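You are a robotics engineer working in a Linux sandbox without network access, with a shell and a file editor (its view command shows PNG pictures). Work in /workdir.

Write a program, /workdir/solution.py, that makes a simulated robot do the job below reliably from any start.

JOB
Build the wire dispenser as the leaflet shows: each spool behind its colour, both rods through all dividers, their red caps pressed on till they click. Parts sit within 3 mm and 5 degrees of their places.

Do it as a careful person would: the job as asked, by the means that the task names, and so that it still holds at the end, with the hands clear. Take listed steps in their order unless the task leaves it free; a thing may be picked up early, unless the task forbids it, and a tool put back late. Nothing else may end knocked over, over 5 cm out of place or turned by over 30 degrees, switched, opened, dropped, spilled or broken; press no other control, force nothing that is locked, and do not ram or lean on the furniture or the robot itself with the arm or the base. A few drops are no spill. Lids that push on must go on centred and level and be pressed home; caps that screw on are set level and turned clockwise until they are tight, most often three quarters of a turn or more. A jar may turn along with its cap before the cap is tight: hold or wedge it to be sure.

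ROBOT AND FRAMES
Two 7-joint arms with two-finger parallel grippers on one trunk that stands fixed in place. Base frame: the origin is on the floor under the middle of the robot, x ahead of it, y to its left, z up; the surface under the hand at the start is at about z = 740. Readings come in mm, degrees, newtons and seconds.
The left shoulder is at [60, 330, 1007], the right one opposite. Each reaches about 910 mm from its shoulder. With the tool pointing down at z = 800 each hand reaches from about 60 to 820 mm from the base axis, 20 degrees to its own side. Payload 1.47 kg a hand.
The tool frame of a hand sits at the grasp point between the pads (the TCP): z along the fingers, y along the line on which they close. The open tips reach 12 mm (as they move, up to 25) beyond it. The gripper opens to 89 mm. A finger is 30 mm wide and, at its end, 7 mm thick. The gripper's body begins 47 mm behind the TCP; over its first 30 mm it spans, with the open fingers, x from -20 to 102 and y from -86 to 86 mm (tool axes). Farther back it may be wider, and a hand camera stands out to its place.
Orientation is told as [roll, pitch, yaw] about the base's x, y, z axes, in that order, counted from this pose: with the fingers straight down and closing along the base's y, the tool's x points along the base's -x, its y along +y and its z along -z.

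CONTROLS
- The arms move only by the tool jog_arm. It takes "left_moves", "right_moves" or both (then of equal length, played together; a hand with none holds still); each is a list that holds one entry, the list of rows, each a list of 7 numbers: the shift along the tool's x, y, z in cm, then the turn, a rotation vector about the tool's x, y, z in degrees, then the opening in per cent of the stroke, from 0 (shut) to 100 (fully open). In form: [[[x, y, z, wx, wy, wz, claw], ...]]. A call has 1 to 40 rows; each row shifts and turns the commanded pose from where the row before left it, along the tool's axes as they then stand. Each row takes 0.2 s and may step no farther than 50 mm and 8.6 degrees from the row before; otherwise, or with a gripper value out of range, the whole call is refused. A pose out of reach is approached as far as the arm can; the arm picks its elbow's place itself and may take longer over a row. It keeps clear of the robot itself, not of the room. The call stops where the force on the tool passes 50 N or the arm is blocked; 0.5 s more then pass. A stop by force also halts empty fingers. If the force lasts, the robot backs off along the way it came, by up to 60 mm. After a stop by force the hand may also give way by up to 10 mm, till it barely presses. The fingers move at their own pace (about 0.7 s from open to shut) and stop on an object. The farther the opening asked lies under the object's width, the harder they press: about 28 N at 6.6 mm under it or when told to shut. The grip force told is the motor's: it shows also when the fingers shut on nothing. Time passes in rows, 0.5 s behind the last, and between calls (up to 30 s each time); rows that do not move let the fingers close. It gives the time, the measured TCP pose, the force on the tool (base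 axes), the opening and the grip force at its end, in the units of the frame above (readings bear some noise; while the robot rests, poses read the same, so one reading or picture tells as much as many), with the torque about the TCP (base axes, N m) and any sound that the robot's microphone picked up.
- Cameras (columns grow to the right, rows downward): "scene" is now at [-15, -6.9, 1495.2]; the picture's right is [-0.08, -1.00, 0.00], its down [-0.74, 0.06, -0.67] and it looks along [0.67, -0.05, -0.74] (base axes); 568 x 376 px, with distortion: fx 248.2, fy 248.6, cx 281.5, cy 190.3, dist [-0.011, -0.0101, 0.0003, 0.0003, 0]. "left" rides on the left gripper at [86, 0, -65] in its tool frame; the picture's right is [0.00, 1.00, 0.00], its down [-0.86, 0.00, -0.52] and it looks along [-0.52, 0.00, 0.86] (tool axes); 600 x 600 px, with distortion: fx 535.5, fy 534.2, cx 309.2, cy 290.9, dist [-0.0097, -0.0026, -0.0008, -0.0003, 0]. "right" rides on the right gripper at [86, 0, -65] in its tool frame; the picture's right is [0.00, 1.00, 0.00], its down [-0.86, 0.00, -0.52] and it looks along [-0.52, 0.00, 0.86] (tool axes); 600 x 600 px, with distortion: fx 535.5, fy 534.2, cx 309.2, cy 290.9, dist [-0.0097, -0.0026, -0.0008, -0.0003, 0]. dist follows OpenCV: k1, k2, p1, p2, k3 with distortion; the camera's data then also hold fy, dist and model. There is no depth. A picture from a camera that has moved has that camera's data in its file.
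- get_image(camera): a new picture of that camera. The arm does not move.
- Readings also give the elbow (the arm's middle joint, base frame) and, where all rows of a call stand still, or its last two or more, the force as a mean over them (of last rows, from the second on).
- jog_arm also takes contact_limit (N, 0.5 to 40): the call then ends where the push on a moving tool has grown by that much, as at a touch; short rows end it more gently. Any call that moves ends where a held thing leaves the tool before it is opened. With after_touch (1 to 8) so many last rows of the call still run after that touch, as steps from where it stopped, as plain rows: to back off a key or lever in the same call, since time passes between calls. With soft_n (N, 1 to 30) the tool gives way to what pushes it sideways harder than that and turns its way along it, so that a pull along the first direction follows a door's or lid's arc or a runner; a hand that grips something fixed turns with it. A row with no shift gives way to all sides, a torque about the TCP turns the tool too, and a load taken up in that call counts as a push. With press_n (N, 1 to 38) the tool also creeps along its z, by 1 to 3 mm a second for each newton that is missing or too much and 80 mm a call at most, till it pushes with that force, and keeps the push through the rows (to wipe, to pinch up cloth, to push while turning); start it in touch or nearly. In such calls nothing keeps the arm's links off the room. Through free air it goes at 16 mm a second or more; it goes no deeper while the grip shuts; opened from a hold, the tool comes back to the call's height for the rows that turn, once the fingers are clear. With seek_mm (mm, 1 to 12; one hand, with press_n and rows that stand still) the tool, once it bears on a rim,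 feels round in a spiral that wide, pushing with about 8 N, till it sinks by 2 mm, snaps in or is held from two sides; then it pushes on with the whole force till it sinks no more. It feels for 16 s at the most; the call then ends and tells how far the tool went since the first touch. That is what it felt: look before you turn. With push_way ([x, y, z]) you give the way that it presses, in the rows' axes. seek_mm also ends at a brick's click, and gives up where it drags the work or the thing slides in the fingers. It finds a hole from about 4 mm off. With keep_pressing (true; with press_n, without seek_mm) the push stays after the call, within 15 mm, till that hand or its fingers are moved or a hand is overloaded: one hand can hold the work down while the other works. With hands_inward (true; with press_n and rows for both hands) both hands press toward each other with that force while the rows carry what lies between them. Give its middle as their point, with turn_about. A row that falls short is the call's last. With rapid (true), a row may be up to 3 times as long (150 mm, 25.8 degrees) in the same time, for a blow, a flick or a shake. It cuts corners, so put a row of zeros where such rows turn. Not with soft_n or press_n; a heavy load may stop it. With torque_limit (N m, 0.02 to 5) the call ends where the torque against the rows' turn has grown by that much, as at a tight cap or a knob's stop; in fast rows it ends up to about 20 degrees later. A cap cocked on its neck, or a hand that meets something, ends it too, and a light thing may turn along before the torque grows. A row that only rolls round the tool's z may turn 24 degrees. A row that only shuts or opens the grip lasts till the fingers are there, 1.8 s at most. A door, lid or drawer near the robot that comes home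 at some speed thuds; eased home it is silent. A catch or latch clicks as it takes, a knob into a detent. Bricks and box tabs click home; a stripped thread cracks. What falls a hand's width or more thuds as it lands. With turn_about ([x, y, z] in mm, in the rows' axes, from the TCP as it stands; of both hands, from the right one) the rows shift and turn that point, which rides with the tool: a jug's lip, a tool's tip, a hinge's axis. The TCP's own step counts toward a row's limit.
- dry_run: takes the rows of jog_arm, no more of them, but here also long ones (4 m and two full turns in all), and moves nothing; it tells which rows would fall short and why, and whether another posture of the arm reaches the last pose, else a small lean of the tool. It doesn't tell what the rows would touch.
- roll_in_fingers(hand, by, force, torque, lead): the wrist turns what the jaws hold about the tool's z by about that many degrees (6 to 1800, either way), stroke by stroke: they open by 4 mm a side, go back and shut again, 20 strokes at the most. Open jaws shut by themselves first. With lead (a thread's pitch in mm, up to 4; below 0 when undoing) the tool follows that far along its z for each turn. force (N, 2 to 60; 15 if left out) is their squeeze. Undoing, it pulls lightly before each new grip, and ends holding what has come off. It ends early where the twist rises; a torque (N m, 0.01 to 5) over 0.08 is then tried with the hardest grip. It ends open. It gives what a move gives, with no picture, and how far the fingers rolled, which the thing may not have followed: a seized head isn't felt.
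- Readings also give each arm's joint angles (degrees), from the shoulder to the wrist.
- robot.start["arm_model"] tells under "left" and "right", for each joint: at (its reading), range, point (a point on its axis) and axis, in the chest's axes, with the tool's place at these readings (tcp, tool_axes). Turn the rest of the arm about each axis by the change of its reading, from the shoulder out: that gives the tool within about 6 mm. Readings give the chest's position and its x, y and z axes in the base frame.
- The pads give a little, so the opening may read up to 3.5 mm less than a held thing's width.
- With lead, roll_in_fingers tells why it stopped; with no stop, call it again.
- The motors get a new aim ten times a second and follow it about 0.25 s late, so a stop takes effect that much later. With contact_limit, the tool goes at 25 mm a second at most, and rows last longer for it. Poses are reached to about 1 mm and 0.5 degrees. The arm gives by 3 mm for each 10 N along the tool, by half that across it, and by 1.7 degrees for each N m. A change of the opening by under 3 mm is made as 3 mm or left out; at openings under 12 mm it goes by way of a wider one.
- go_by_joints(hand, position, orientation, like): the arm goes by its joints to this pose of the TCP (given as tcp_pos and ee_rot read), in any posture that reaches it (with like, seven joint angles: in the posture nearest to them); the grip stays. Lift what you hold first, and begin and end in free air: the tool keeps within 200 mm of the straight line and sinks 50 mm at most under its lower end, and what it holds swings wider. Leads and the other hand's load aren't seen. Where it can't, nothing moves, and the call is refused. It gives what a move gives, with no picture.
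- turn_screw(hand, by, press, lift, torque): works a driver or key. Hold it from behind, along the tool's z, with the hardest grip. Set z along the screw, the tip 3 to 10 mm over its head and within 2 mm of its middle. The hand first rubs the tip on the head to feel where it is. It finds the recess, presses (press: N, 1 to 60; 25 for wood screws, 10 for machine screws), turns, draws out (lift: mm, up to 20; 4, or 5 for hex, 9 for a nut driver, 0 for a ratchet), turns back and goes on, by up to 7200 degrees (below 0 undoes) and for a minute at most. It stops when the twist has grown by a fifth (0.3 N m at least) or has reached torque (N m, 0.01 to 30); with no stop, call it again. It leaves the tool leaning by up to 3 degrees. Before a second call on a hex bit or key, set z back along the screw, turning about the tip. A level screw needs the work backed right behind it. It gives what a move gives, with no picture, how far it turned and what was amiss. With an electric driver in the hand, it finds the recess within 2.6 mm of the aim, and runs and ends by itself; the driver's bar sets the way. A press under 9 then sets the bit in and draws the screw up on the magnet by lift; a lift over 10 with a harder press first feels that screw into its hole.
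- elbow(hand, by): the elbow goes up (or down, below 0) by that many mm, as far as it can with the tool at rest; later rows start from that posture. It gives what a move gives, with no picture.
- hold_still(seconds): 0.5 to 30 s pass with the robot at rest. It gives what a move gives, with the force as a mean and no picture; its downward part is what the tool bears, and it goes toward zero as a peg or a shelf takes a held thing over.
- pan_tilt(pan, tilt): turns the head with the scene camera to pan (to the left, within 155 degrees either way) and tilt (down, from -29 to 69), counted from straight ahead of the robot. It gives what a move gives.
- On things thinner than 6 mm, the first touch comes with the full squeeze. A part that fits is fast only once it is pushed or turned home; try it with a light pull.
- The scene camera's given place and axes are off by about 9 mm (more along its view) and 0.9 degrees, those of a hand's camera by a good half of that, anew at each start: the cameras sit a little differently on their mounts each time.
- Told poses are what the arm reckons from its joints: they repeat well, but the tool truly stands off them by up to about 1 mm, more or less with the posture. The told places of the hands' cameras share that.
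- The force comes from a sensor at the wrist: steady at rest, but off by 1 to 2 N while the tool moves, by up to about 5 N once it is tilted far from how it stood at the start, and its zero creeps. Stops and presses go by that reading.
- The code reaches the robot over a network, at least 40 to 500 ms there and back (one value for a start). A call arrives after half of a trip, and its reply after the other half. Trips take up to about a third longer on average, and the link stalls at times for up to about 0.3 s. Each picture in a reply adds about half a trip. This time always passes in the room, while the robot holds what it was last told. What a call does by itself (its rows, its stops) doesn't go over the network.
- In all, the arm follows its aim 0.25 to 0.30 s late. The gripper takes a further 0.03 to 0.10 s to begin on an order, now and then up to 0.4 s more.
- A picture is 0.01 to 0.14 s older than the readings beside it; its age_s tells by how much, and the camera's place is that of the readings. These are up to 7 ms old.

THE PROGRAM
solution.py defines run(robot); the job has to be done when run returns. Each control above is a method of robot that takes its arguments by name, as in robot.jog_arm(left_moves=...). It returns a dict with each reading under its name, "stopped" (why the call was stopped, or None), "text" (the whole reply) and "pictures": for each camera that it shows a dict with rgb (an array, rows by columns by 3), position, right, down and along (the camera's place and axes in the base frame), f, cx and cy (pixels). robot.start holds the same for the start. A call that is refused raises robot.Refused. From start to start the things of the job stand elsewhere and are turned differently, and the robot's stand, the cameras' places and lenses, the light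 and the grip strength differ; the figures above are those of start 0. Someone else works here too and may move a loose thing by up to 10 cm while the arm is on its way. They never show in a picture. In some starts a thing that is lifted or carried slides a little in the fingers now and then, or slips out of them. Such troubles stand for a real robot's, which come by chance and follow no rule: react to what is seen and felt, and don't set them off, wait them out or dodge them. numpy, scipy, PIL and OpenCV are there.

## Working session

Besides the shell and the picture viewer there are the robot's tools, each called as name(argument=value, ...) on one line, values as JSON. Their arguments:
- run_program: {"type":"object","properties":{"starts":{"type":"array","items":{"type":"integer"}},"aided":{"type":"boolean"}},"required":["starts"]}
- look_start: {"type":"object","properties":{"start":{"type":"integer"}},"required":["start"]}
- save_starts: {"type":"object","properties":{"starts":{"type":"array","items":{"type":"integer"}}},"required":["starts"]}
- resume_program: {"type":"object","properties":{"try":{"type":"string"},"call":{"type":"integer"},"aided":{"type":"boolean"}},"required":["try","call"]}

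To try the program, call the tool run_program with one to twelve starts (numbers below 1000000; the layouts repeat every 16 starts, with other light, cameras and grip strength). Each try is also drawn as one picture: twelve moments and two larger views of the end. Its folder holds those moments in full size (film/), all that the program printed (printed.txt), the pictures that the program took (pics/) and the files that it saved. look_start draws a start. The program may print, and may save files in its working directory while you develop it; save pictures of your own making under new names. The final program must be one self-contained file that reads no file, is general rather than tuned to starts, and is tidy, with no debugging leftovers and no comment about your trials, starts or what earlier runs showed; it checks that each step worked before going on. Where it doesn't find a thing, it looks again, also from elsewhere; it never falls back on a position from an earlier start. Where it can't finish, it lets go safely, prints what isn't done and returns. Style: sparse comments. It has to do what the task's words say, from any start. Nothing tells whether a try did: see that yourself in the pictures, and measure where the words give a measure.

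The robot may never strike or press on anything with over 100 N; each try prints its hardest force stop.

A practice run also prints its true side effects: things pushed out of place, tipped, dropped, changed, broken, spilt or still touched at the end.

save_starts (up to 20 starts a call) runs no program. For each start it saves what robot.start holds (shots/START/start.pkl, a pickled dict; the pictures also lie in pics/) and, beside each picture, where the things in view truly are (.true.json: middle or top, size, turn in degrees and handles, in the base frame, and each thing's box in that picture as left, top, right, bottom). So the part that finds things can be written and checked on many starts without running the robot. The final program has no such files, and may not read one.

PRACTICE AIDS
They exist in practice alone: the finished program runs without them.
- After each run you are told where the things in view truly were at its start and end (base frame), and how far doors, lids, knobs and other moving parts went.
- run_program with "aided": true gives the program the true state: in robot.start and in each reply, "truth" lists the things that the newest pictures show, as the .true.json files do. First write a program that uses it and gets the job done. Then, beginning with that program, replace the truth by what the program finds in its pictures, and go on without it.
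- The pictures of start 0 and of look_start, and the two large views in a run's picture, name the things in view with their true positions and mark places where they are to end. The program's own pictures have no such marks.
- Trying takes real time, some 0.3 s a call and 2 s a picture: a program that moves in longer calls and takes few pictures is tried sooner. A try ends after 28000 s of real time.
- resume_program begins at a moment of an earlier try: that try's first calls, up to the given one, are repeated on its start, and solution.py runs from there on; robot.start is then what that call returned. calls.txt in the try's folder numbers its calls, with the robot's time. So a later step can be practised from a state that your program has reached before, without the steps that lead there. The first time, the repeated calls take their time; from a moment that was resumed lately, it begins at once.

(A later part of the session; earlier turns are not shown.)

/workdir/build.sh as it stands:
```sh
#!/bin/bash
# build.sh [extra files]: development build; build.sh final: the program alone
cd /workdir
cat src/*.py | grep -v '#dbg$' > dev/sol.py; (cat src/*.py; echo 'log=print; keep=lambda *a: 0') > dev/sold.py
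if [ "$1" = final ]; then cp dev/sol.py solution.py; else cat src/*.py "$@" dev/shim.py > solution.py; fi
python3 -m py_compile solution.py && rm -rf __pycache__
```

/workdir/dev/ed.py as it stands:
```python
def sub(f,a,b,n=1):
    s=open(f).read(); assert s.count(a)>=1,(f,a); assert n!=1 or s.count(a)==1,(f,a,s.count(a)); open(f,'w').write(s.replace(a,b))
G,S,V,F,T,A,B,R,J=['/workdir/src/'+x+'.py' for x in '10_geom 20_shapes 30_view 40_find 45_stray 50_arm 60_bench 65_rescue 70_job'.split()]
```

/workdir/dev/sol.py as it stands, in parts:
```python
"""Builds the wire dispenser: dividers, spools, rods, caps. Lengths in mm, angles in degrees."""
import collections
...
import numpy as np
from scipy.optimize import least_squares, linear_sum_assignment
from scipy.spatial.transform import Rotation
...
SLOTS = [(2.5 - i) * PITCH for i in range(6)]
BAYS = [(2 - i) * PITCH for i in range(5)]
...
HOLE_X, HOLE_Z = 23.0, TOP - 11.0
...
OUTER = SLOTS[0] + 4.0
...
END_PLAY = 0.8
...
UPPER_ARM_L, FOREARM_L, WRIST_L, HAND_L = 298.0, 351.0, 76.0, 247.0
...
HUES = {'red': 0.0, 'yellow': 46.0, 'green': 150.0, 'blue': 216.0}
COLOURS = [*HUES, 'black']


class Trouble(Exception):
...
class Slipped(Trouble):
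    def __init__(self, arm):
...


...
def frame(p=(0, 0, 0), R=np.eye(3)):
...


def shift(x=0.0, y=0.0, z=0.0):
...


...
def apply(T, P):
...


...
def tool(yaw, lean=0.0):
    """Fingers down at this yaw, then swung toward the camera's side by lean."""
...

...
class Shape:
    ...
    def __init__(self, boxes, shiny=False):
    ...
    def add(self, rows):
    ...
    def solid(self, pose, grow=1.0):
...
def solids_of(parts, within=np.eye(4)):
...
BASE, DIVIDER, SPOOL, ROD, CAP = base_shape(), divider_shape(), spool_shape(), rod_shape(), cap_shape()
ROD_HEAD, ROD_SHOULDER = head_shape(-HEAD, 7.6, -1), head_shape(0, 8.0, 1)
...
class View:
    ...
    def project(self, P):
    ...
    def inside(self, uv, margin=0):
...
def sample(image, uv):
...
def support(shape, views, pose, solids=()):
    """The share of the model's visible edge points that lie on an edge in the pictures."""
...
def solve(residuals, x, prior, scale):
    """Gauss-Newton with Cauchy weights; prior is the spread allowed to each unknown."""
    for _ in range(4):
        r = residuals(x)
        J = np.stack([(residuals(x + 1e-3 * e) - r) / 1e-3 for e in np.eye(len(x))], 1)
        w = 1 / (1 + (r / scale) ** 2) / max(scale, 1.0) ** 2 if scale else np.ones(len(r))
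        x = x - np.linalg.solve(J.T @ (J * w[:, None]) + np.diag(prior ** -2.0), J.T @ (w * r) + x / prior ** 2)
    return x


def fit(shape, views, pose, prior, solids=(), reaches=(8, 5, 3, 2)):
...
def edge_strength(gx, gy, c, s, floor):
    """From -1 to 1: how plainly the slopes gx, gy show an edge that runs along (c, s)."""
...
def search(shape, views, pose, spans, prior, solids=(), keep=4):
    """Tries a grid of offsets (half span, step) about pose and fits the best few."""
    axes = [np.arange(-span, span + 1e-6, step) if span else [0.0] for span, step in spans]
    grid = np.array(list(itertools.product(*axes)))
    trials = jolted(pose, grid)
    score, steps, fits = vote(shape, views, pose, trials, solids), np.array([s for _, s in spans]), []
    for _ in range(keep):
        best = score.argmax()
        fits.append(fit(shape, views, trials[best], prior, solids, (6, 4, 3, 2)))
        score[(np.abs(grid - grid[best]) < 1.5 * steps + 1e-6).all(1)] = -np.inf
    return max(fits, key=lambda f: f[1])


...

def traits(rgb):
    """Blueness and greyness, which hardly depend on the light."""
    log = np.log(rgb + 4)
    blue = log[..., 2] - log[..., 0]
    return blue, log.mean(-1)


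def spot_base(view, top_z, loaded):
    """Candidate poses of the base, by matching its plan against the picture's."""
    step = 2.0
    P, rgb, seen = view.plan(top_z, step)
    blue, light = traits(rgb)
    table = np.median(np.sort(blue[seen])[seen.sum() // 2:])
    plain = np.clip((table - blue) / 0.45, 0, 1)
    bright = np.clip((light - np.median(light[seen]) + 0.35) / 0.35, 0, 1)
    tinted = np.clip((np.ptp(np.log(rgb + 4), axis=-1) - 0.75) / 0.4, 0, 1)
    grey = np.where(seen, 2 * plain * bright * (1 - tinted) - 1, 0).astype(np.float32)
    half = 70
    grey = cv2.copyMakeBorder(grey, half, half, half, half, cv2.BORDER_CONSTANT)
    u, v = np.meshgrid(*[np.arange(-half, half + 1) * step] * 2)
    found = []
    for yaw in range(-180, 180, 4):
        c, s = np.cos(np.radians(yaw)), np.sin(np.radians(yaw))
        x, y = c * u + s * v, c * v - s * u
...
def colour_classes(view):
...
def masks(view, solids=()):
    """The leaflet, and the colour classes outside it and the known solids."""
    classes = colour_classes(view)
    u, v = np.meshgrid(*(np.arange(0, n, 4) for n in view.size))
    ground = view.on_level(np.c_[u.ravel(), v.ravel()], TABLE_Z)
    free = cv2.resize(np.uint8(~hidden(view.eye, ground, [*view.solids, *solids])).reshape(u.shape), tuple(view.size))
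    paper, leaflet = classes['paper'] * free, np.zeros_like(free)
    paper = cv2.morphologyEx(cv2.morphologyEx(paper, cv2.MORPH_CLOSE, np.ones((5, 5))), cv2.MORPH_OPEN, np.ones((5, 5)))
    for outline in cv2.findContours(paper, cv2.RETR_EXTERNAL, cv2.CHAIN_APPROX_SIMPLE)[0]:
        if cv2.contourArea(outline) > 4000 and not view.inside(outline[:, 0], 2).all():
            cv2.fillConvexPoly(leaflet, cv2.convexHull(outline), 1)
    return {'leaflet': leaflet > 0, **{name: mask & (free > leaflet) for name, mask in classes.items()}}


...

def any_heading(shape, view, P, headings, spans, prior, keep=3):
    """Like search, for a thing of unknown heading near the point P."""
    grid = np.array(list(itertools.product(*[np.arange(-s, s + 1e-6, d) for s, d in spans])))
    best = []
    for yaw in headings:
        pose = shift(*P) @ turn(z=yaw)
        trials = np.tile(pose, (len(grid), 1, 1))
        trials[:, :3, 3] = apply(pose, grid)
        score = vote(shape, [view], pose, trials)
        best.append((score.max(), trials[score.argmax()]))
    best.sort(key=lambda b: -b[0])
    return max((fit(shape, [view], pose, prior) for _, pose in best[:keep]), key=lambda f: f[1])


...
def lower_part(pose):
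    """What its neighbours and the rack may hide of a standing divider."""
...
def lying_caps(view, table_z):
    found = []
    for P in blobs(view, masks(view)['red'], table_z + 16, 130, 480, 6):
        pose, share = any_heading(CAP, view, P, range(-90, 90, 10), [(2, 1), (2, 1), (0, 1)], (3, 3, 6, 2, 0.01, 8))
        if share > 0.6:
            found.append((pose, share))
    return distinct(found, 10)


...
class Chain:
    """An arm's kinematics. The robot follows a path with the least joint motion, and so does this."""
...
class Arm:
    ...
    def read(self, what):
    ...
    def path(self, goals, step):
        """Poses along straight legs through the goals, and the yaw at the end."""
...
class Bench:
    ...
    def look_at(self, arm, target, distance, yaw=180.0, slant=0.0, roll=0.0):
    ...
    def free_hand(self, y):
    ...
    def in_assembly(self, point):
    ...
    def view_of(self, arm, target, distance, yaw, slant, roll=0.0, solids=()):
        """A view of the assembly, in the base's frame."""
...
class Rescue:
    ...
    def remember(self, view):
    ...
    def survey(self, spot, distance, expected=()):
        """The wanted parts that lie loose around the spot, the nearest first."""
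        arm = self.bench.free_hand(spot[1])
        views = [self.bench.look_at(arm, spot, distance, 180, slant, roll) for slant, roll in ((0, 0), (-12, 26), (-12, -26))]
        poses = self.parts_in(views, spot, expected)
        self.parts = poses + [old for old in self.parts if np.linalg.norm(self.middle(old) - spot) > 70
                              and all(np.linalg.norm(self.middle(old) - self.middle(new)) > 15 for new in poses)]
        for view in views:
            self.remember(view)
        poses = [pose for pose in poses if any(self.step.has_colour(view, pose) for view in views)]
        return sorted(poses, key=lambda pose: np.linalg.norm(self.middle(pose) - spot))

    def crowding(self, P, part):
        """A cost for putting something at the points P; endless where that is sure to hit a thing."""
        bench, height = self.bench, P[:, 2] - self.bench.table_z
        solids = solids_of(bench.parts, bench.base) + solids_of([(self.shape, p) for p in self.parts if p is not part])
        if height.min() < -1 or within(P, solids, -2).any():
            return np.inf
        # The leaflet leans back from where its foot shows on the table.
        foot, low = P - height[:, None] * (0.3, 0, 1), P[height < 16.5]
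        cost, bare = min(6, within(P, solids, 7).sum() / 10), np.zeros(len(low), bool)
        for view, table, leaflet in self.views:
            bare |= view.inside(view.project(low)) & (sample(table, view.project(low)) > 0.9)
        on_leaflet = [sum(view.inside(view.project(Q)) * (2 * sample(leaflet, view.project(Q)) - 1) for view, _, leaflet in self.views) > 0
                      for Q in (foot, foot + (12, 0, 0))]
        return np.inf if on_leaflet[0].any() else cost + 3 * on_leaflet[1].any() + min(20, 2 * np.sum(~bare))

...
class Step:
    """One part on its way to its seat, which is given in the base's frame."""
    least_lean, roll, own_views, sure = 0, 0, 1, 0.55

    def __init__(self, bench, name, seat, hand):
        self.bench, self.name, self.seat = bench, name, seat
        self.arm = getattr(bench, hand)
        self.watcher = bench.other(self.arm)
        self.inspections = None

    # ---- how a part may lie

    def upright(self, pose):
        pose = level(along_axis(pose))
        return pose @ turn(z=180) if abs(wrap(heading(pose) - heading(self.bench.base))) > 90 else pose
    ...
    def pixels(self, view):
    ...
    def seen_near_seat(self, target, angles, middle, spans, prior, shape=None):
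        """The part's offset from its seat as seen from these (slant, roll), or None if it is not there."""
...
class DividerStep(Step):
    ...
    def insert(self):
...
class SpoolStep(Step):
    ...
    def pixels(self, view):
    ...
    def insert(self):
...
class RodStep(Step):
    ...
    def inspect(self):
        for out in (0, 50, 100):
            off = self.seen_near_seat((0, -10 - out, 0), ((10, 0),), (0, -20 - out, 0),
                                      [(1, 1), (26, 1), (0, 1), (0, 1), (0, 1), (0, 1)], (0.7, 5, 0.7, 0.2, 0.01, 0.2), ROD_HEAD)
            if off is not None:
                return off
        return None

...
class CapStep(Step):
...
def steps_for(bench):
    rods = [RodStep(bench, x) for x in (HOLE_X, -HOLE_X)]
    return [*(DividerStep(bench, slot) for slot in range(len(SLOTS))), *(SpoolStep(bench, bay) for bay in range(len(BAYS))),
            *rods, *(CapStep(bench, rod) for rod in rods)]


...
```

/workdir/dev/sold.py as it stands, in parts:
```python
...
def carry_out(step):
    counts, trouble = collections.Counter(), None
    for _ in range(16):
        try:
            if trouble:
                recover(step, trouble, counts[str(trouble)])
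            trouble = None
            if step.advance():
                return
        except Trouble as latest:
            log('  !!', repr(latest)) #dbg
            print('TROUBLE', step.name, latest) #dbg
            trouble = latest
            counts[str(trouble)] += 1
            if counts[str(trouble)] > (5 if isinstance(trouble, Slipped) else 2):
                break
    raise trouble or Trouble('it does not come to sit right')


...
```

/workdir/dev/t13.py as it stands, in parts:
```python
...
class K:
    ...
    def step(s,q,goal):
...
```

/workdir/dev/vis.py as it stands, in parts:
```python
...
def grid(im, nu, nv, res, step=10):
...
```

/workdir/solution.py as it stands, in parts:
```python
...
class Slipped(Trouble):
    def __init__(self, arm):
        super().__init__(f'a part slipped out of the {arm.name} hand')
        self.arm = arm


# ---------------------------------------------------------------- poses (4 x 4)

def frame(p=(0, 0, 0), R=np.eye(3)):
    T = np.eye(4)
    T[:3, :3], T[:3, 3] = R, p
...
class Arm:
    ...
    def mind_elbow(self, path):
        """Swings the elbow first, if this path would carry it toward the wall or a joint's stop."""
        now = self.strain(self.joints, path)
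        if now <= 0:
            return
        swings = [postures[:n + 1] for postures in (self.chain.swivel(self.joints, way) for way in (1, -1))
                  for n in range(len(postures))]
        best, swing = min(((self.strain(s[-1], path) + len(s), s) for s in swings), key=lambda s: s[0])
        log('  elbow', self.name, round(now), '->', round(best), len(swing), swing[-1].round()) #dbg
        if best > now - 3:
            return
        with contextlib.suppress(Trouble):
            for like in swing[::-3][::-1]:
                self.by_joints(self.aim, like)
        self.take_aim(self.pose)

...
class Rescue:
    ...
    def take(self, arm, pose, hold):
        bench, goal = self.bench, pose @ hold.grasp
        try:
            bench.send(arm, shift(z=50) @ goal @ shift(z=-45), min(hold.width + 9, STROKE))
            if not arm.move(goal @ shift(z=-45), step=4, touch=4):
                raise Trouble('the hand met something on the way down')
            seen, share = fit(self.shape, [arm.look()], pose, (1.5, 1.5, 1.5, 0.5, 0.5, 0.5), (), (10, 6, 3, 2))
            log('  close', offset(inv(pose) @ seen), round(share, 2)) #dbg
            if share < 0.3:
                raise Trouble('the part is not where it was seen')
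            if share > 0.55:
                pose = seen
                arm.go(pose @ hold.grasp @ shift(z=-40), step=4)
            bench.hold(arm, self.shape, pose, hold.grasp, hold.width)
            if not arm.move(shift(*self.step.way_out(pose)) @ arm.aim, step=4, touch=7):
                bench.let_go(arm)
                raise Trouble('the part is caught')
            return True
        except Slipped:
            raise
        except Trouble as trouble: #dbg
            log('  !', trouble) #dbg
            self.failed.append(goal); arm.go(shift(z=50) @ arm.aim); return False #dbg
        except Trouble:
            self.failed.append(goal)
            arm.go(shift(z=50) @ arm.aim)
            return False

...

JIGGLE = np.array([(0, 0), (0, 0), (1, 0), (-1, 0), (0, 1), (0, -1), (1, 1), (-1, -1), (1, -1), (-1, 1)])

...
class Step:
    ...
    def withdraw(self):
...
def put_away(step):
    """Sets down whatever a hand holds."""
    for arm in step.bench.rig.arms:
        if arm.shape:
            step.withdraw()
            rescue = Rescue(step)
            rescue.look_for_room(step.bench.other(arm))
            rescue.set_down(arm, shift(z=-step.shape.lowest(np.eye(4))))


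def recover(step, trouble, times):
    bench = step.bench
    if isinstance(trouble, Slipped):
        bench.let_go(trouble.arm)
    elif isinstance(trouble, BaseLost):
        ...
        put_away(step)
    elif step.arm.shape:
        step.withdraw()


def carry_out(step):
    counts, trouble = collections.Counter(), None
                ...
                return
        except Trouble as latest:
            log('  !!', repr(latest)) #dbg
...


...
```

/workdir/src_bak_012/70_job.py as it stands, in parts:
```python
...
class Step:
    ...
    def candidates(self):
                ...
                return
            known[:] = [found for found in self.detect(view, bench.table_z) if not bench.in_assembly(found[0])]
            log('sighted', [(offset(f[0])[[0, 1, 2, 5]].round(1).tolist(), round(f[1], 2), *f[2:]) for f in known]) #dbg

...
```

run_program(starts=[16,29,27])

```text
start 16: the program ran to its end; ended at 1294 s after 708 calls; force stops 0; side effects: none; picture: runs/028_start16/film.png
truly, at the start (base frame, mm): plywood divider middle [698.0, 323.0, 787.0], turned -90.0 degrees; plywood divider middle [698.0, 286.0, 787.0], turned -90.0 degrees; plywood divider middle [698.0, 249.0, 787.0], turned -90.0 degrees; plywood divider middle [698.0, 212.0, 787.0], turned -90.0 degrees; plywood divider middle [698.0, 175.0, 787.0], turned -90.0 degrees; plywood divider middle [698.0, 138.0, 787.0], turned -90.0 degrees; red spool middle [699.0, -410.0, 771.0], turned -180.0 degrees; yellow spool middle [699.0, -260.0, 771.0], turned -180.0 degrees; green spool middle [699.0, -460.0, 771.0], turned -180.0 degrees; blue spool middle [699.0, -310.0, 771.0], turned -180.0 degrees; black spool middle [699.0, -360.0, 771.0], turned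 -180.0 degrees; locking rod middle [497.0, -355.0, 761.0], turned 0.0 degrees; locking rod middle [539.0, -355.0, 761.0], turned -180.0 degrees; rod cap middle [503.0, 200.0, 758.0], turned -173.0 degrees; rod cap middle [547.0, 200.0, 758.0], turned -173.0 degrees; dispenser base middle [588.0, -70.0, 751.0], turned -90.0 degrees
truly, at the end (base frame, mm): plywood divider middle [589.0, -157.0, 789.0], turned -90.0 degrees; plywood divider middle [589.0, -123.0, 789.0], turned -90.0 degrees; plywood divider middle [588.0, -87.0, 789.0], turned -90.0 degrees; plywood divider middle [588.0, -52.0, 789.0], turned -90.0 degrees; plywood divider middle [588.0, -17.0, 789.0], turned -90.0 degrees; plywood divider middle [589.0, 18.0, 789.0], turned -90.0 degrees; red spool middle [589.0, 0.0, 792.0], turned 180.0 degrees; yellow spool middle [589.0, -35.0, 792.0], turned 180.0 degrees; green spool middle [589.0, -70.0, 792.0], turned -180.0 degrees; blue spool middle [589.0, -105.0, 792.0], turned -180.0 degrees; black spool middle [589.0, -139.0, 792.0], turned 180.0 degrees; locking rod middle [565.0, -71.0, 818.0], turned 0.0 degrees; locking rod middle [611.0, -71.0, 818.0], turned 180.0 degrees; rod cap middle [565.0, 32.0, 818.0], turned 180.0 degrees; rod cap middle [611.0, 32.0, 818.0], turned 180.0 degrees; dispenser base middle [588.0, -70.0, 751.0], turned -90.0 degrees
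TROUBLE divider 1 the base is not where it was
TROUBLE divider 3 the base is not where it was
TROUBLE divider 6 the base is not where it was
TROUBLE the red spool the base is not where it was
TROUBLE the blue spool the base is not where it was
TROUBLE the rear rod the base is not where it was
TROUBLE the front rod the base is not where it was
TROUBLE the cap of the front rod the base is not where it was

start 29: the program ran to its end; ended at 1357 s after 724 calls; force stops 0; side effects: none; picture: runs/028_start29/film.png
truly, at the start (base frame, mm): plywood divider middle [698.0, 423.0, 787.0], turned -90.0 degrees; plywood divider middle [698.0, 386.0, 787.0], turned -90.0 degrees; plywood divider middle [698.0, 349.0, 787.0], turned -90.0 degrees; plywood divider middle [698.0, 312.0, 787.0], turned -90.0 degrees; plywood divider middle [698.0, 275.0, 787.0], turned -90.0 degrees; plywood divider middle [698.0, 238.0, 787.0], turned -90.0 degrees; red spool middle [699.0, -310.0, 771.0], turned -180.0 degrees; yellow spool middle [699.0, -160.0, 771.0], turned -180.0 degrees; green spool middle [699.0, -360.0, 771.0], turned -180.0 degrees; blue spool middle [699.0, -210.0, 771.0], turned -180.0 degrees; black spool middle [699.0, -260.0, 771.0], turned -180.0 degrees; locking rod middle [497.0, -255.0, 761.0], turned 0.0 degrees; locking rod middle [539.0, -255.0, 761.0], turned -180.0 degrees; rod cap middle [503.0, 300.0, 758.0], turned -173.0 degrees; rod cap middle [547.0, 300.0, 758.0], turned -173.0 degrees; dispenser base middle [588.0, 30.0, 751.0], turned -90.0 degrees
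truly, at the end (base frame, mm): plywood divider middle [588.0, -57.0, 789.0], turned -90.0 degrees; plywood divider middle [588.0, -22.0, 789.0], turned -90.0 degrees; plywood divider middle [588.0, 13.0, 789.0], turned -90.0 degrees; plywood divider middle [588.0, 48.0, 789.0], turned -90.0 degrees; plywood divider middle [588.0, 83.0, 789.0], turned -90.0 degrees; plywood divider middle [588.0, 118.0, 789.0], turned -90.0 degrees; red spool middle [589.0, 100.0, 792.0], turned 180.0 degrees; yellow spool middle [589.0, 65.0, 792.0], turned 180.0 degrees; green spool middle [589.0, 30.0, 792.0], turned -180.0 degrees; blue spool middle [589.0, -5.0, 792.0], turned -180.0 degrees; black spool middle [589.0, -39.0, 792.0], turned 180.0 degrees; locking rod middle [565.0, 29.0, 818.0], turned 0.0 degrees; locking rod middle [611.0, 28.0, 818.0], turned -180.0 degrees; rod cap middle [565.0, 132.0, 818.0], turned 180.0 degrees; rod cap middle [611.0, 131.0, 818.0], turned 180.0 degrees; dispenser base middle [588.0, 30.0, 751.0], turned -90.0 degrees
TROUBLE divider 1 the base is not where it was
TROUBLE divider 3 the base is not where it was
TROUBLE divider 6 the base is not where it was
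TROUBLE the red spool the base is not where it was
TROUBLE the blue spool the base is not where it was
TROUBLE the rear rod the base is not where it was
TROUBLE the front rod the base is not where it was
TROUBLE the cap of the front rod the base is not where it was

start 27: the program ran to its end; ended at 1187 s after 727 calls; force stops 0; side effects: none; picture: runs/028_start27/film.png
truly, at the start (base frame, mm): plywood divider middle [698.0, 273.0, 787.0], turned -90.0 degrees; plywood divider middle [698.0, 236.0, 787.0], turned -90.0 degrees; plywood divider middle [698.0, 199.0, 787.0], turned -90.0 degrees; plywood divider middle [698.0, 161.0, 787.0], turned -90.0 degrees; plywood divider middle [698.0, 124.0, 787.0], turned -90.0 degrees; plywood divider middle [698.0, 87.0, 787.0], turned -90.0 degrees; red spool middle [699.0, -460.0, 771.0], turned 180.0 degrees; yellow spool middle [699.0, -310.0, 771.0], turned -180.0 degrees; green spool middle [699.0, -510.0, 771.0], turned -180.0 degrees; blue spool middle [699.0, -360.0, 771.0], turned -180.0 degrees; black spool middle [699.0, -410.0, 771.0], turned 180.0 degrees; locking rod middle [497.0, -405.0, 761.0], turned 0.0 degrees; locking rod middle [539.0, -405.0, 761.0], turned -180.0 degrees; rod cap middle [503.0, 150.0, 758.0], turned -173.0 degrees; rod cap middle [547.0, 150.0, 758.0], turned -173.0 degrees; dispenser base middle [588.0, -120.0, 751.0], turned -90.0 degrees
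truly, at the end (base frame, mm): plywood divider middle [588.0, -207.0, 789.0], turned -90.0 degrees; plywood divider middle [588.0, -173.0, 789.0], turned -90.0 degrees; plywood divider middle [588.0, -138.0, 789.0], turned -90.0 degrees; plywood divider middle [588.0, -102.0, 789.0], turned -90.0 degrees; plywood divider middle [588.0, -68.0, 789.0], turned -90.0 degrees; plywood divider middle [588.0, -32.0, 789.0], turned -90.0 degrees; red spool middle [588.0, -50.0, 792.0], turned -180.0 degrees; yellow spool middle [589.0, -84.0, 792.0], turned 180.0 degrees; green spool middle [589.0, -121.0, 792.0], turned -180.0 degrees; blue spool middle [589.0, -155.0, 792.0], turned -180.0 degrees; black spool middle [589.0, -189.0, 792.0], turned -180.0 degrees; locking rod middle [565.0, -122.0, 818.0], turned 0.0 degrees; locking rod middle [611.0, -122.0, 818.0], turned -180.0 degrees; rod cap middle [564.0, -19.0, 818.0], turned -180.0 degrees; rod cap middle [610.0, -19.0, 818.0], turned -180.0 degrees; dispenser base middle [588.0, -120.0, 751.0], turned -90.0 degrees
TROUBLE divider 1 the base is not where it was
TROUBLE divider 3 the base is not where it was
TROUBLE divider 6 the base is not where it was
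TROUBLE the red spool the base is not where it was
TROUBLE the blue spool the base is not where it was
TROUBLE the rear rod the base is not where it was
TROUBLE the front rod the base is not where it was
TROUBLE the cap of the front rod the base is not where it was
```

```bash
cd /workdir && ./build.sh && python3 - <<'E'
import ast,re,collections
src=open('dev/sol.py').read(); t=ast.parse(src)
names=collections.Counter(re.findall(r'[A-Za-z_]\w*',src))
defs=set()
for n in ast.walk(t):
    if isinstance(n,(ast.FunctionDef,ast.ClassDef)): defs.add(n.name)
    if isinstance(n,ast.Name) and isinstance(n.ctx,ast.Store): defs.add(n.id)
    if isinstance(n,ast.Attribute) and isinstance(n.ctx,ast.Store): defs.add(n.attr)
    if isinstance(n,ast.alias): defs.add(n.name)
print('once:',[d for d in defs if names[d]==1])
for f in ast.walk(t):
    if isinstance(f,ast.FunctionDef):
        st={n.id for n in ast.walk(f) if isinstance(n,ast.Name) and isinstance(n.ctx,ast.Store)}|{a.arg for a in f.args.args}
        ld={n.id for n in ast.walk(f) if isinstance(n,ast.Name) and isinstance(n.ctx,ast.Load)}
        u=st-ld-{'_','self'}
        if u: print(f.name,u)
E
grep -n '.\{121,\}' src/*.py | grep -v '#dbg$' | cut -c1-200
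```

```text
once: ['least_squares', 'numpy', 'run']
way_out {'pose'}
wanted {'found'}
mend {'off'}
recognises {'pose', 'view'}
src/30_view.py:162:    return (view.inside(uv) * edge_strength(sample(gx, uv), sample(gy, uv), along[..., :1], along[..., 1:], 0.12)).mean(1)
src/40_find.py:49:        fits = [fit(model, [view], pose, prior, (), (10, 6, 3, 2)) for pose in spot_base(view, top_z + rise, bool(load))]
src/40_find.py:228:            pose, share = any_heading(SPOOL, view, P, range(-90, 90, 10), [(6, 3), (8, 2), (0, 1)], (5, 5, 3, 1, 0.01, 6))
src/40_find.py:235:    return search(SPOOL, views, pose, [(span, 2), (span, 1), (0, 1), (0, 1), (0, 1), (3, 3)], (4, 4, 4, 1.5, 0.01, 3), keep=2)
src/40_find.py:282:    return search(CAP, views, pose, [(span, 1.5), (span, 1.5), (3, 1.5), (0, 1), (0, 1), (0, 1)], (3, 3, 4, 3, 0.01, 4), keep=2)
src/50_arm.py:46:        self.chain = Chain(rig.last['arm_model'][name], frame(rig.last['chest position'], np.transpose(rig.last['chest axes'])))
src/50_arm.py:99:        dip = 0.23 - np.arcsin(wrist[2] / span) + np.arccos((span ** 2 + FOREARM_L ** 2 - UPPER_ARM_L ** 2) / (2 * span * FOREARM_L))
src/60_bench.py:32:        spot = shift(460, arm.side * np.clip(arm.side * self.base[1, 3] + 320, 260, 440), self.table_z + 280) @ tool(180, 15)
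src/60_bench.py:68:        return [(x, y, self.table_z + 20) for x, y in [first[:2], *sorted(grid, key=lambda s: np.hypot(*(s - first[:2])))]]
src/65_rescue.py:11:    for yaw, lean, ahead in itertools.product((0, 90, 180, 270), (-20, -10, 0, 8, 15, 22, 30, 42), (-24, -12, 0, 14, 24)):
src/65_rescue.py:60:        white = BASE.solid(self.bench.base, 3) + solids_of([(SPOOL, pose) for pose in self.parts if self.shape is SPOOL])
src/65_rescue.py:79:        views = [self.bench.look_at(arm, spot, distance, 180, slant, roll) for slant, roll in ((0, 0), (-12, 26), (-12, -26))]
src/65_rescue.py:101:        on_leaflet = [sum(view.inside(view.project(Q)) * (2 * sample(leaflet, view.project(Q)) - 1) for view, _, leaflet in self.views) > 0
src/65_rescue.py:178:        self.remember(self.bench.look_at(arm, (self.bench.base[0, 3] - 170, self.bench.base[1, 3], self.bench.table_z), 420))
src/70_job.py:74:            known[:] = [f for f in self.detect(view, bench.table_z) if not bench.in_assembly(apply(f[0], self.shape.middle))]
src/70_job.py:105:        shares = [support(self.shape, [view], pose, lower_part(pose) if self.shape is DIVIDER else []) for view in views]
src/70_job.py:158:        views = [bench.view_of(self.arm, apply(self.seat, target), 220, 180 + swing, slant, roll, self.shape.solid(self.seat, 3))
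src/70_job.py:248:        return (cv2.dilate(np.uint8(super().pixels(view)), np.ones((17, 17))) > 0) & ~colour_classes(view)['table'] | super().pixels(view)
src/70_job.py:303:        super().__init__(bench, f"the {'rear' if x > 0 else 'front'} rod", shift(x, -OUTER - END_PLAY, HOLE_Z - 0.4), 'right')
src/70_job.py:372:                                      [(1, 1), (26, 1), (0, 1), (0, 1), (0, 1), (0, 1)], (0.7, 5, 0.7, 0.2, 0.01, 0.2), ROD_HEAD)
src/70_job.py:483:    return [*(DividerStep(bench, slot) for slot in range(len(SLOTS))), *(SpoolStep(bench, bay) for bay in range(len(BAYS))),
```

```bash
cd /workdir && python3 - <<'E'
import sys,re; sys.path.insert(0,'dev')
from ed import *
sub(G,'''"""Builds the wire dispenser: dividers, spools, rods, caps. Lengths in mm, angles in degrees."""''',
'''"""Builds the wire dispenser in the leaflet's order: dividers, spools, rods, caps.

Parts are found by fitting edge models to the hand cameras' pictures. One hand carries a part while the other
watches it, the part is felt into its place, and it is looked at there before the next one is fetched.
Lengths are in mm, angles in degrees, forces in N.
"""''')
sub(G,"import least_squares, linear_sum_assignment","import linear_sum_assignment")
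sub(G,'''COLOURS = [*HUES, 'black']
''','''COLOURS = [*HUES, 'black']
FIXED = (0, 1)
''')
for f in (F,T,B,J):
    s=open(f).read()
    s=re.sub(r'(?<=[\[ ])\(0, 1\)(?=[,\]])','FIXED',s)
    open(f,'w').write(s)
sub(V,'''    return (view.inside(uv) * edge_strength(sample(gx, uv), sample(gy, uv), along[..., :1], along[..., 1:], 0.12)).mean(1)''',
'''    strength = edge_strength(sample(gx, uv), sample(gy, uv), along[..., :1], along[..., 1:], 0.12)
    return (view.inside(uv) * strength).mean(1)''')
sub(V,"Tries a grid of offsets (half span, step) about pose and fits the best few.","Tries a grid of offsets about pose and fits the best few; each of the six spans is (reach, step) or FIXED.")
sub(F,'''        fits = [fit(model, [view], pose, prior, (), (10, 6, 3, 2)) for pose in spot_base(view, top_z + rise, bool(load))]''',
'''        guesses = spot_base(view, top_z + rise, bool(load))
        fits = [fit(model, [view], pose, prior, (), (10, 6, 3, 2)) for pose in guesses]''')
sub(F,'''def traits(rgb):
    """Blueness and greyness, which hardly depend on the light."""
    log = np.log(rgb + 4)
    blue = log[..., 2] - log[..., 0]
    return blue, log.mean(-1)


''','')
sub(F,'''    blue, light = traits(rgb)
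''','''    tones = np.log(rgb + 4)
    blue, light = tones[..., 2] - tones[..., 0], tones.mean(-1)
''')
sub(F,"np.ptp(np.log(rgb + 4), axis=-1)","np.ptp(tones, axis=-1)")
sub(A,'''        self.chain = Chain(rig.last['arm_model'][name], frame(rig.last['chest position'], np.transpose(rig.last['chest axes'])))''',
'''        chest = frame(rig.last['chest position'], np.transpose(rig.last['chest axes']))
        self.chain = Chain(rig.last['arm_model'][name], chest)''')
sub(A,'''        dip = 0.23 - np.arcsin(wrist[2] / span) + np.arccos((span ** 2 + FOREARM_L ** 2 - UPPER_ARM_L ** 2) / (2 * span * FOREARM_L))''',
'''        bend = np.arccos((span ** 2 + FOREARM_L ** 2 - UPPER_ARM_L ** 2) / (2 * span * FOREARM_L))
        dip = 0.23 - np.arcsin(wrist[2] / span) + bend''')
sub(B,'''        spot = shift(460, arm.side * np.clip(arm.side * self.base[1, 3] + 320, 260, 440), self.table_z + 280) @ tool(180, 15)''',
'''        y = arm.side * np.clip(arm.side * self.base[1, 3] + 320, 260, 440)
        spot = shift(460, y, self.table_z + 280) @ tool(180, 15)''')
sub(B,'''        return [(x, y, self.table_z + 20) for x, y in [first[:2], *sorted(grid, key=lambda s: np.hypot(*(s - first[:2])))]]''',
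'''        grid.sort(key=lambda spot: np.hypot(*(spot - first[:2])))
        return [(x, y, self.table_z + 20) for x, y in [first[:2], *grid]]''')
sub(B,'''            for _ in range(4):
                try:
                    if arm is self.right or _:''','''            for attempt in range(4):
                try:
                    if arm is self.right or attempt:''')
sub(R,'''    for yaw, lean, ahead in itertools.product((0, 90, 180, 270), (-20, -10, 0, 8, 15, 22, 30, 42), (-24, -12, 0, 14, 24)):''',
'''    leans = -20, -10, 0, 8, 15, 22, 30, 42
    for yaw, lean, ahead in itertools.product((0, 90, 180, 270), leans, (-24, -12, 0, 14, 24)):''')
sub(R,'''        white = BASE.solid(self.bench.base, 3) + solids_of([(SPOOL, pose) for pose in self.parts if self.shape is SPOOL])
        classes = masks(view, white)''','''        """Notes where this view shows bare table and where the leaflet; other white things are left out."""
        spools = solids_of([(SPOOL, pose) for pose in self.parts if self.shape is SPOOL])
        classes = masks(view, BASE.solid(self.bench.base, 3) + spools)''')
sub(R,'''        arm = self.bench.free_hand(spot[1])
        views = [self.bench.look_at(arm, spot, distance, 180, slant, roll) for slant, roll in ((0, 0), (-12, 26), (-12, -26))]''',
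'''        arm, angles = self.bench.free_hand(spot[1]), ((0, 0), (-12, 26), (-12, -26))
        views = [self.bench.look_at(arm, spot, distance, 180, slant, roll) for slant, roll in angles]''')
sub(R,'''        on_leaflet = [sum(view.inside(view.project(Q)) * (2 * sample(leaflet, view.project(Q)) - 1) for view, _, leaflet in self.views) > 0
                      for Q in (foot, foot + (12, 0, 0))]
        return np.inf if on_leaflet[0].any() else cost + 3 * on_leaflet[1].any() + min(20, 2 * np.sum(~bare))
''','''        if self.on_leaflet(foot):
            return np.inf
        return cost + 3 * self.on_leaflet(foot + (12, 0, 0)) + min(20, 2 * np.sum(~bare))

    def on_leaflet(self, P):
        votes = np.zeros(len(P))
        for view, _, leaflet in self.views:
            votes += view.inside(view.project(P)) * (2 * sample(leaflet, view.project(P)) - 1)
        return (votes > 0).any()
''')
sub(R,"        for view, table, leaflet in self.views:\n            bare","        for view, table, _ in self.views:\n            bare")
sub(R,'''        self.remember(self.bench.look_at(arm, (self.bench.base[0, 3] - 170, self.bench.base[1, 3], self.bench.table_z), 420))''',
'''        x, y = self.bench.base[:2, 3]
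        self.remember(self.bench.look_at(arm, (x - 170, y, self.bench.table_z), 420))''')
sub(J,'''            known[:] = [f for f in self.detect(view, bench.table_z) if not bench.in_assembly(apply(f[0], self.shape.middle))]''',
'''            known[:] = [found for found in self.detect(view, bench.table_z)
                        if not bench.in_assembly(apply(found[0], self.shape.middle))]''')
sub(J,'''        shares = [support(self.shape, [view], pose, lower_part(pose) if self.shape is DIVIDER else []) for view in views]''',
'''        screens = lower_part(pose) if self.shape is DIVIDER else []
        shares = [support(self.shape, [view], pose, screens) for view in views]''')
sub(J,'''        views = [bench.view_of(self.arm, apply(self.seat, target), 220, 180 + swing, slant, roll, self.shape.solid(self.seat, 3))
                 for slant, roll in angles]''','''        target, own = apply(self.seat, target), self.shape.solid(self.seat, 3)
        views = [bench.view_of(self.arm, target, 220, 180 + swing, slant, roll, own) for slant, roll in angles]''')
sub(J,'''        return (cv2.dilate(np.uint8(super().pixels(view)), np.ones((17, 17))) > 0) & ~colour_classes(view)['table'] | super().pixels(view)''',
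'''        classes = colour_classes(view)
        flanges = (cv2.dilate(np.uint8(classes[self.colour]), np.ones((17, 17))) > 0) & ~classes['table']
        return classes[self.colour] | flanges''')
sub(J,'''        super().__init__(bench, f"the {'rear' if x > 0 else 'front'} rod", shift(x, -OUTER - END_PLAY, HOLE_Z - 0.4), 'right')''',
'''        name = 'the rear rod' if x > 0 else 'the front rod'
        super().__init__(bench, name, shift(x, -OUTER - END_PLAY, HOLE_Z - 0.4), 'right')''')
sub(J,'''        for out in (0, 50, 100):
            off = self.seen_near_seat((0, -10 - out, 0), ((10, 0),), (0, -20 - out, 0),
                                      [(1, 1), (26, 1), FIXED, FIXED, FIXED, FIXED], (0.7, 5, 0.7, 0.2, 0.01, 0.2), ROD_HEAD)''',
'''        spans, prior = [(1, 1), (26, 1), FIXED, FIXED, FIXED, FIXED], (0.7, 5, 0.7, 0.2, 0.01, 0.2)
        for out in (0, 50, 100):
            off = self.seen_near_seat((0, -10 - out, 0), ((10, 0),), (0, -20 - out, 0), spans, prior, ROD_HEAD)''')
sub(J,'''    rods = [RodStep(bench, x) for x in (HOLE_X, -HOLE_X)]
    return [*(DividerStep(bench, slot) for slot in range(len(SLOTS))), *(SpoolStep(bench, bay) for bay in range(len(BAYS))),
            *rods, *(CapStep(bench, rod) for rod in rods)]''','''    dividers = [DividerStep(bench, slot) for slot in range(len(SLOTS))]
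    spools = [SpoolStep(bench, bay) for bay in range(len(BAYS))]
    rods = [RodStep(bench, x) for x in (HOLE_X, -HOLE_X)]
    return dividers + spools + rods + [CapStep(bench, rod) for rod in rods]''')
sub(F,"            pose, share = any_heading(SPOOL, view, P, range(-90, 90, 10), [(6, 3), (8, 2), FIXED], (5, 5, 3, 1, 0.01, 6))","            pose, share = any_heading(SPOOL, view, P, [(6, 3), (8, 2), FIXED], (5, 5, 3, 1, 0.01, 6))")
sub(F,"any_heading(CAP, view, P, range(-90, 90, 10), ","any_heading(CAP, view, P, ")
sub(F,"def any_heading(shape, view, P, headings, spans, prior, keep=3):","def any_heading(shape, view, P, spans, prior):")
sub(F,"    for yaw in headings:","    for yaw in range(-90, 90, 10):")
sub(F,"for _, pose in best[:keep])","for _, pose in best[:3])")
sub(F,"    return search(SPOOL, views, pose, [(span, 2), (span, 1), FIXED, FIXED, FIXED, (3, 3)], (4, 4, 4, 1.5, 0.01, 3), keep=2)",
"    spans = [(span, 2), (span, 1), FIXED, FIXED, FIXED, (3, 3)]\n    return search(SPOOL, views, pose, spans, (4, 4, 4, 1.5, 0.01, 3), keep=2)")
sub(F,"    return search(CAP, views, pose, [(span, 1.5), (span, 1.5), (3, 1.5), FIXED, FIXED, FIXED], (3, 3, 4, 3, 0.01, 4), keep=2)",
"    spans = [(span, 1.5), (span, 1.5), (3, 1.5), FIXED, FIXED, FIXED]\n    return search(CAP, views, pose, spans, (3, 3, 4, 3, 0.01, 4), keep=2)")
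sub(J,'''    """One part on its way to its seat, which is given in the base's frame."""
''','''    """One part on its way to its seat, which is given in the base's frame.

    Each kind of part tells how it is gripped (width, point, yaw), where to look for it first (stock), where it
    waits beside its seat (standoff) and from where the other hand watches it (stations).
    """
''')
E
grep -n 'FIXED' src/*.py | cut -c1-150; grep -n '.\{121,\}' src/*.py | grep -v '#dbg$' | cut -c1-200
```

```text
src/10_geom.py:35:FIXED = (0, 1)
src/30_view.py:178:    """Tries a grid of offsets about pose and fits the best few; each of the six spans is (reach, step) or FIXED."""
src/40_find.py:212:    return search(DIVIDER, views, pose, [(span, 3), (span / 2, 1.5), (3 * len(views), 3), FIXED, FIXED, (3, 3)],
src/40_find.py:223:            pose, share = any_heading(SPOOL, view, P, [(6, 3), (8, 2), FIXED], (5, 5, 3, 1, 0.01, 6))
src/40_find.py:230:    spans = [(span, 2), (span, 1), FIXED, FIXED, FIXED, (3, 3)]
src/40_find.py:264:    return search(ROD, views, pose, [(span, 1), (span, 2), (4 * stereo, 2), FIXED, FIXED, (1, 0.5)],
src/40_find.py:271:        pose, share = any_heading(CAP, view, P, [(2, 1), (2, 1), FIXED], (3, 3, 6, 2, 0.01, 8))
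src/40_find.py:278:    spans = [(span, 1.5), (span, 1.5), (3, 1.5), FIXED, FIXED, FIXED]
src/60_bench.py:106:        spans, prior = [(4, 1.3), (4, 1.3), FIXED, FIXED, FIXED, (1, 1)], (3, 3, 0.7, 0.15, 0.15, 1)
src/70_job.py:5:JIGGLE = np.array([(0, 0), (0, 0), (1, 0), (-1, 0), FIXED, (0, -1), (1, 1), (-1, -1), (1, -1), (-1, 1)])
src/70_job.py:199:    spans, prior = [(4, 2), FIXED, (10, 2), FIXED, (6, 2), FIXED], (4, 1.5, 4, 0.5, 4, 0.7)
src/70_job.py:232:                                   [FIXED, (1, 1), (8, 2), (2, 2), FIXED, FIXED], (1, 1, 5, 2, 2, 0.5))
src/70_job.py:242:    spans, prior = [(6, 2), FIXED, (8, 2), FIXED, FIXED, FIXED], (4, 1.5, 4, 0.5, 0.01, 0.7)
src/70_job.py:297:                                   [FIXED, (1, 1), (16, 2), FIXED, FIXED, FIXED], (0.5, 1, 8, 1.5, 0.01, 1))
src/70_job.py:307:    spans, prior = [(1, 1), FIXED, (7, 1), (3, 0.75), FIXED, FIXED], (2, 0.2, 4, 3, 0.01, 0.7)
src/70_job.py:338:        pose, share = search(ROD_SHOULDER, [view], arm.load, [(1, 0.5), (14, 0.5), (6, 2), FIXED, FIXED, FIXED],
src/70_job.py:379:        spans, prior = [(1, 1), (26, 1), FIXED, FIXED, FIXED, FIXED], (0.7, 5, 0.7, 0.2, 0.01, 0.2)
src/70_job.py:404:    spans, prior = [(1, 1), (5, 1), (6, 1), (6, 3), FIXED, FIXED], (1.5, 3, 3, 2, 0.01, 0.7)
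src/70_job.py:479:                                   [(1, 1), (9, 1), FIXED, FIXED, FIXED, FIXED], (1, 5, 0.7, 1, 0.01, 1))
```

```bash
cd /workdir && python3 - <<'E'
import sys,re; sys.path.insert(0,'dev')
from ed import *
sub(J,"(-1, 0), FIXED, (0, -1)","(-1, 0), (0, 1), (0, -1)")
sub(J,'''    for arm in step.bench.rig.arms:
        if arm.shape:
            step.withdraw()
            rescue''','''    if step.arm.shape:
        step.withdraw()
    for arm in step.bench.rig.arms:
        if arm.shape:
            rescue''')
sub(G,'''        self.arm = arm

''','''        self.arm = arm


# A picture that makes no sense is met like any other trouble.
FAULTS = Trouble, ValueError, cv2.error

''')
sub(J,"        except Trouble as latest:","        except FAULTS as latest:")
sub(J,"    except Trouble as trouble:\n        missing","    except FAULTS as trouble:\n        missing")
sub(J,"            with contextlib.suppress(Trouble):\n                put_away(step)","            with contextlib.suppress(*FAULTS):\n                put_away(step)")
E
./build.sh final; grep -n 'log(\|keep(\|print(\|open(\|dbg' solution.py; grep -n '#' solution.py | grep -v '# -----' | cut -c1-160; wc solution.py; tail -62 solution.py; ./build.sh
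```

```text
400:            soft = cv2.GaussianBlur(self.tint / 80 if shiny else np.log(self.rgb + 12), (0, 0), blur)
537:    tones = np.log(rgb + 4)
707:    soft = cv2.GaussianBlur(np.log(rgb + 12), (0, 0), 0.7)
830:    soft = cv2.GaussianBlur(np.log(rgb + 12), (0, 0), min(1.6, shape.radius / 10))
2071:        print(f"Not done: {', '.join(missing)} ({trouble}).")
60:# A picture that makes no sense is met like any other trouble.
184:        # A crease beside a face seen at a grazing angle blurs into that face's far edge.
360:        # Highlights on steel leave the tint alone, so shiny parts are outlined in it.
570:    # Until a camera is calibrated, the base may show well above or below its true level.
967:        # The yaw is kept unwrapped, on the side of the wrist's end stop where the wrist now is.
1270:            # The dividers may lean in their slots.
1349:# A way to take a fallen part: the grasp in the part's frame, and how the part is then set on the table.
1440:        # The leaflet leans back from where its foot shows on the table.
1578:    # ---- how a part may lie
1599:    # ---- fetching
1676:    # ---- putting in
1819:            # The fingers are wider than the bay: they stop just over the dividers, and the notches do the rest.
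 2077 11751 93586 solution.py
    dividers = [DividerStep(bench, slot) for slot in range(len(SLOTS))]
    spools = [SpoolStep(bench, bay) for bay in range(len(BAYS))]
    rods = [RodStep(bench, x) for x in (HOLE_X, -HOLE_X)]
    return dividers + spools + rods + [CapStep(bench, rod) for rod in rods]


def put_away(step):
    """Sets down whatever a hand holds."""
    if step.arm.shape:
        step.withdraw()
    for arm in step.bench.rig.arms:
        if arm.shape:
            rescue = Rescue(step)
            rescue.look_for_room(step.bench.other(arm))
            rescue.set_down(arm, shift(z=-step.shape.lowest(np.eye(4))))


def recover(step, trouble, times):
    bench = step.bench
    if isinstance(trouble, Slipped):
        bench.let_go(trouble.arm)
    elif isinstance(trouble, BaseLost):
        bench.find_base()
    elif times > 1 or step.watcher.shape:
        put_away(step)
    elif step.arm.shape:
        step.withdraw()


def carry_out(step):
    counts, trouble = collections.Counter(), None
    for _ in range(16):
        try:
            if trouble:
                recover(step, trouble, counts[str(trouble)])
            trouble = None
            if step.advance():
                return
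        except FAULTS as latest:
            trouble = latest
            counts[str(trouble)] += 1
            if counts[str(trouble)] > (5 if isinstance(trouble, Slipped) else 2):
                break
    raise trouble or Trouble('it does not come to sit right')


def run(robot):
    bench, step = Bench(robot), None
    try:
        bench.prepare()
        for step in steps_for(bench):
            carry_out(step)
            bench.placed[step.name], bench.dropped_at = (step.shape, step.seat), None
    except FAULTS as trouble:
        missing = [s.name for s in steps_for(bench) if s.name not in bench.placed] if step else ['the whole dispenser']
        print(f"Not done: {', '.join(missing)} ({trouble}).")
        if step:
            with contextlib.suppress(*FAULTS):
                put_away(step)
    for arm in bench.rig.arms:
        with contextlib.suppress(Trouble):
            bench.park(arm)
```

```bash
cd /workdir && python3 - <<'E'
import sys,re; sys.path.insert(0,'dev')
from ed import *
sub(J,"            print('TROUBLE', step.name, latest) #dbg\n","            print(f'Trouble with {step.name}: {latest}.')\n")
E
./build.sh; cat dev/st.py
```

```text
import sys,re,glob
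for d in sorted(glob.glob(f'/workdir/runs/{sys.argv[1]}_*')):
    out=[];cur=None
    for l in open(d+'/log.txt'):
        m=re.match(r'== (.*) call',l)
        if m: cur=[m[1].replace('the ','').replace('divider ','d').replace(' spool','').replace('cap of ','c-')[:7],0,0,'']; out.append(cur)
        elif cur is None: continue
        elif '  ended' in l: cur[1]+=1
        elif '  seated' in l: cur[2]+=1
        elif l.startswith('  !!'): cur[3]+='!!'
        elif l.startswith('  !'): cur[3]+='!'
        elif 'survey' in l: cur[3]+='s'
    print(d.split('/')[-1],' '.join(f'{n}:{a}/{b}{c}' for n,a,b,c in out if (a,b,c)!=(1,1,'')))
```

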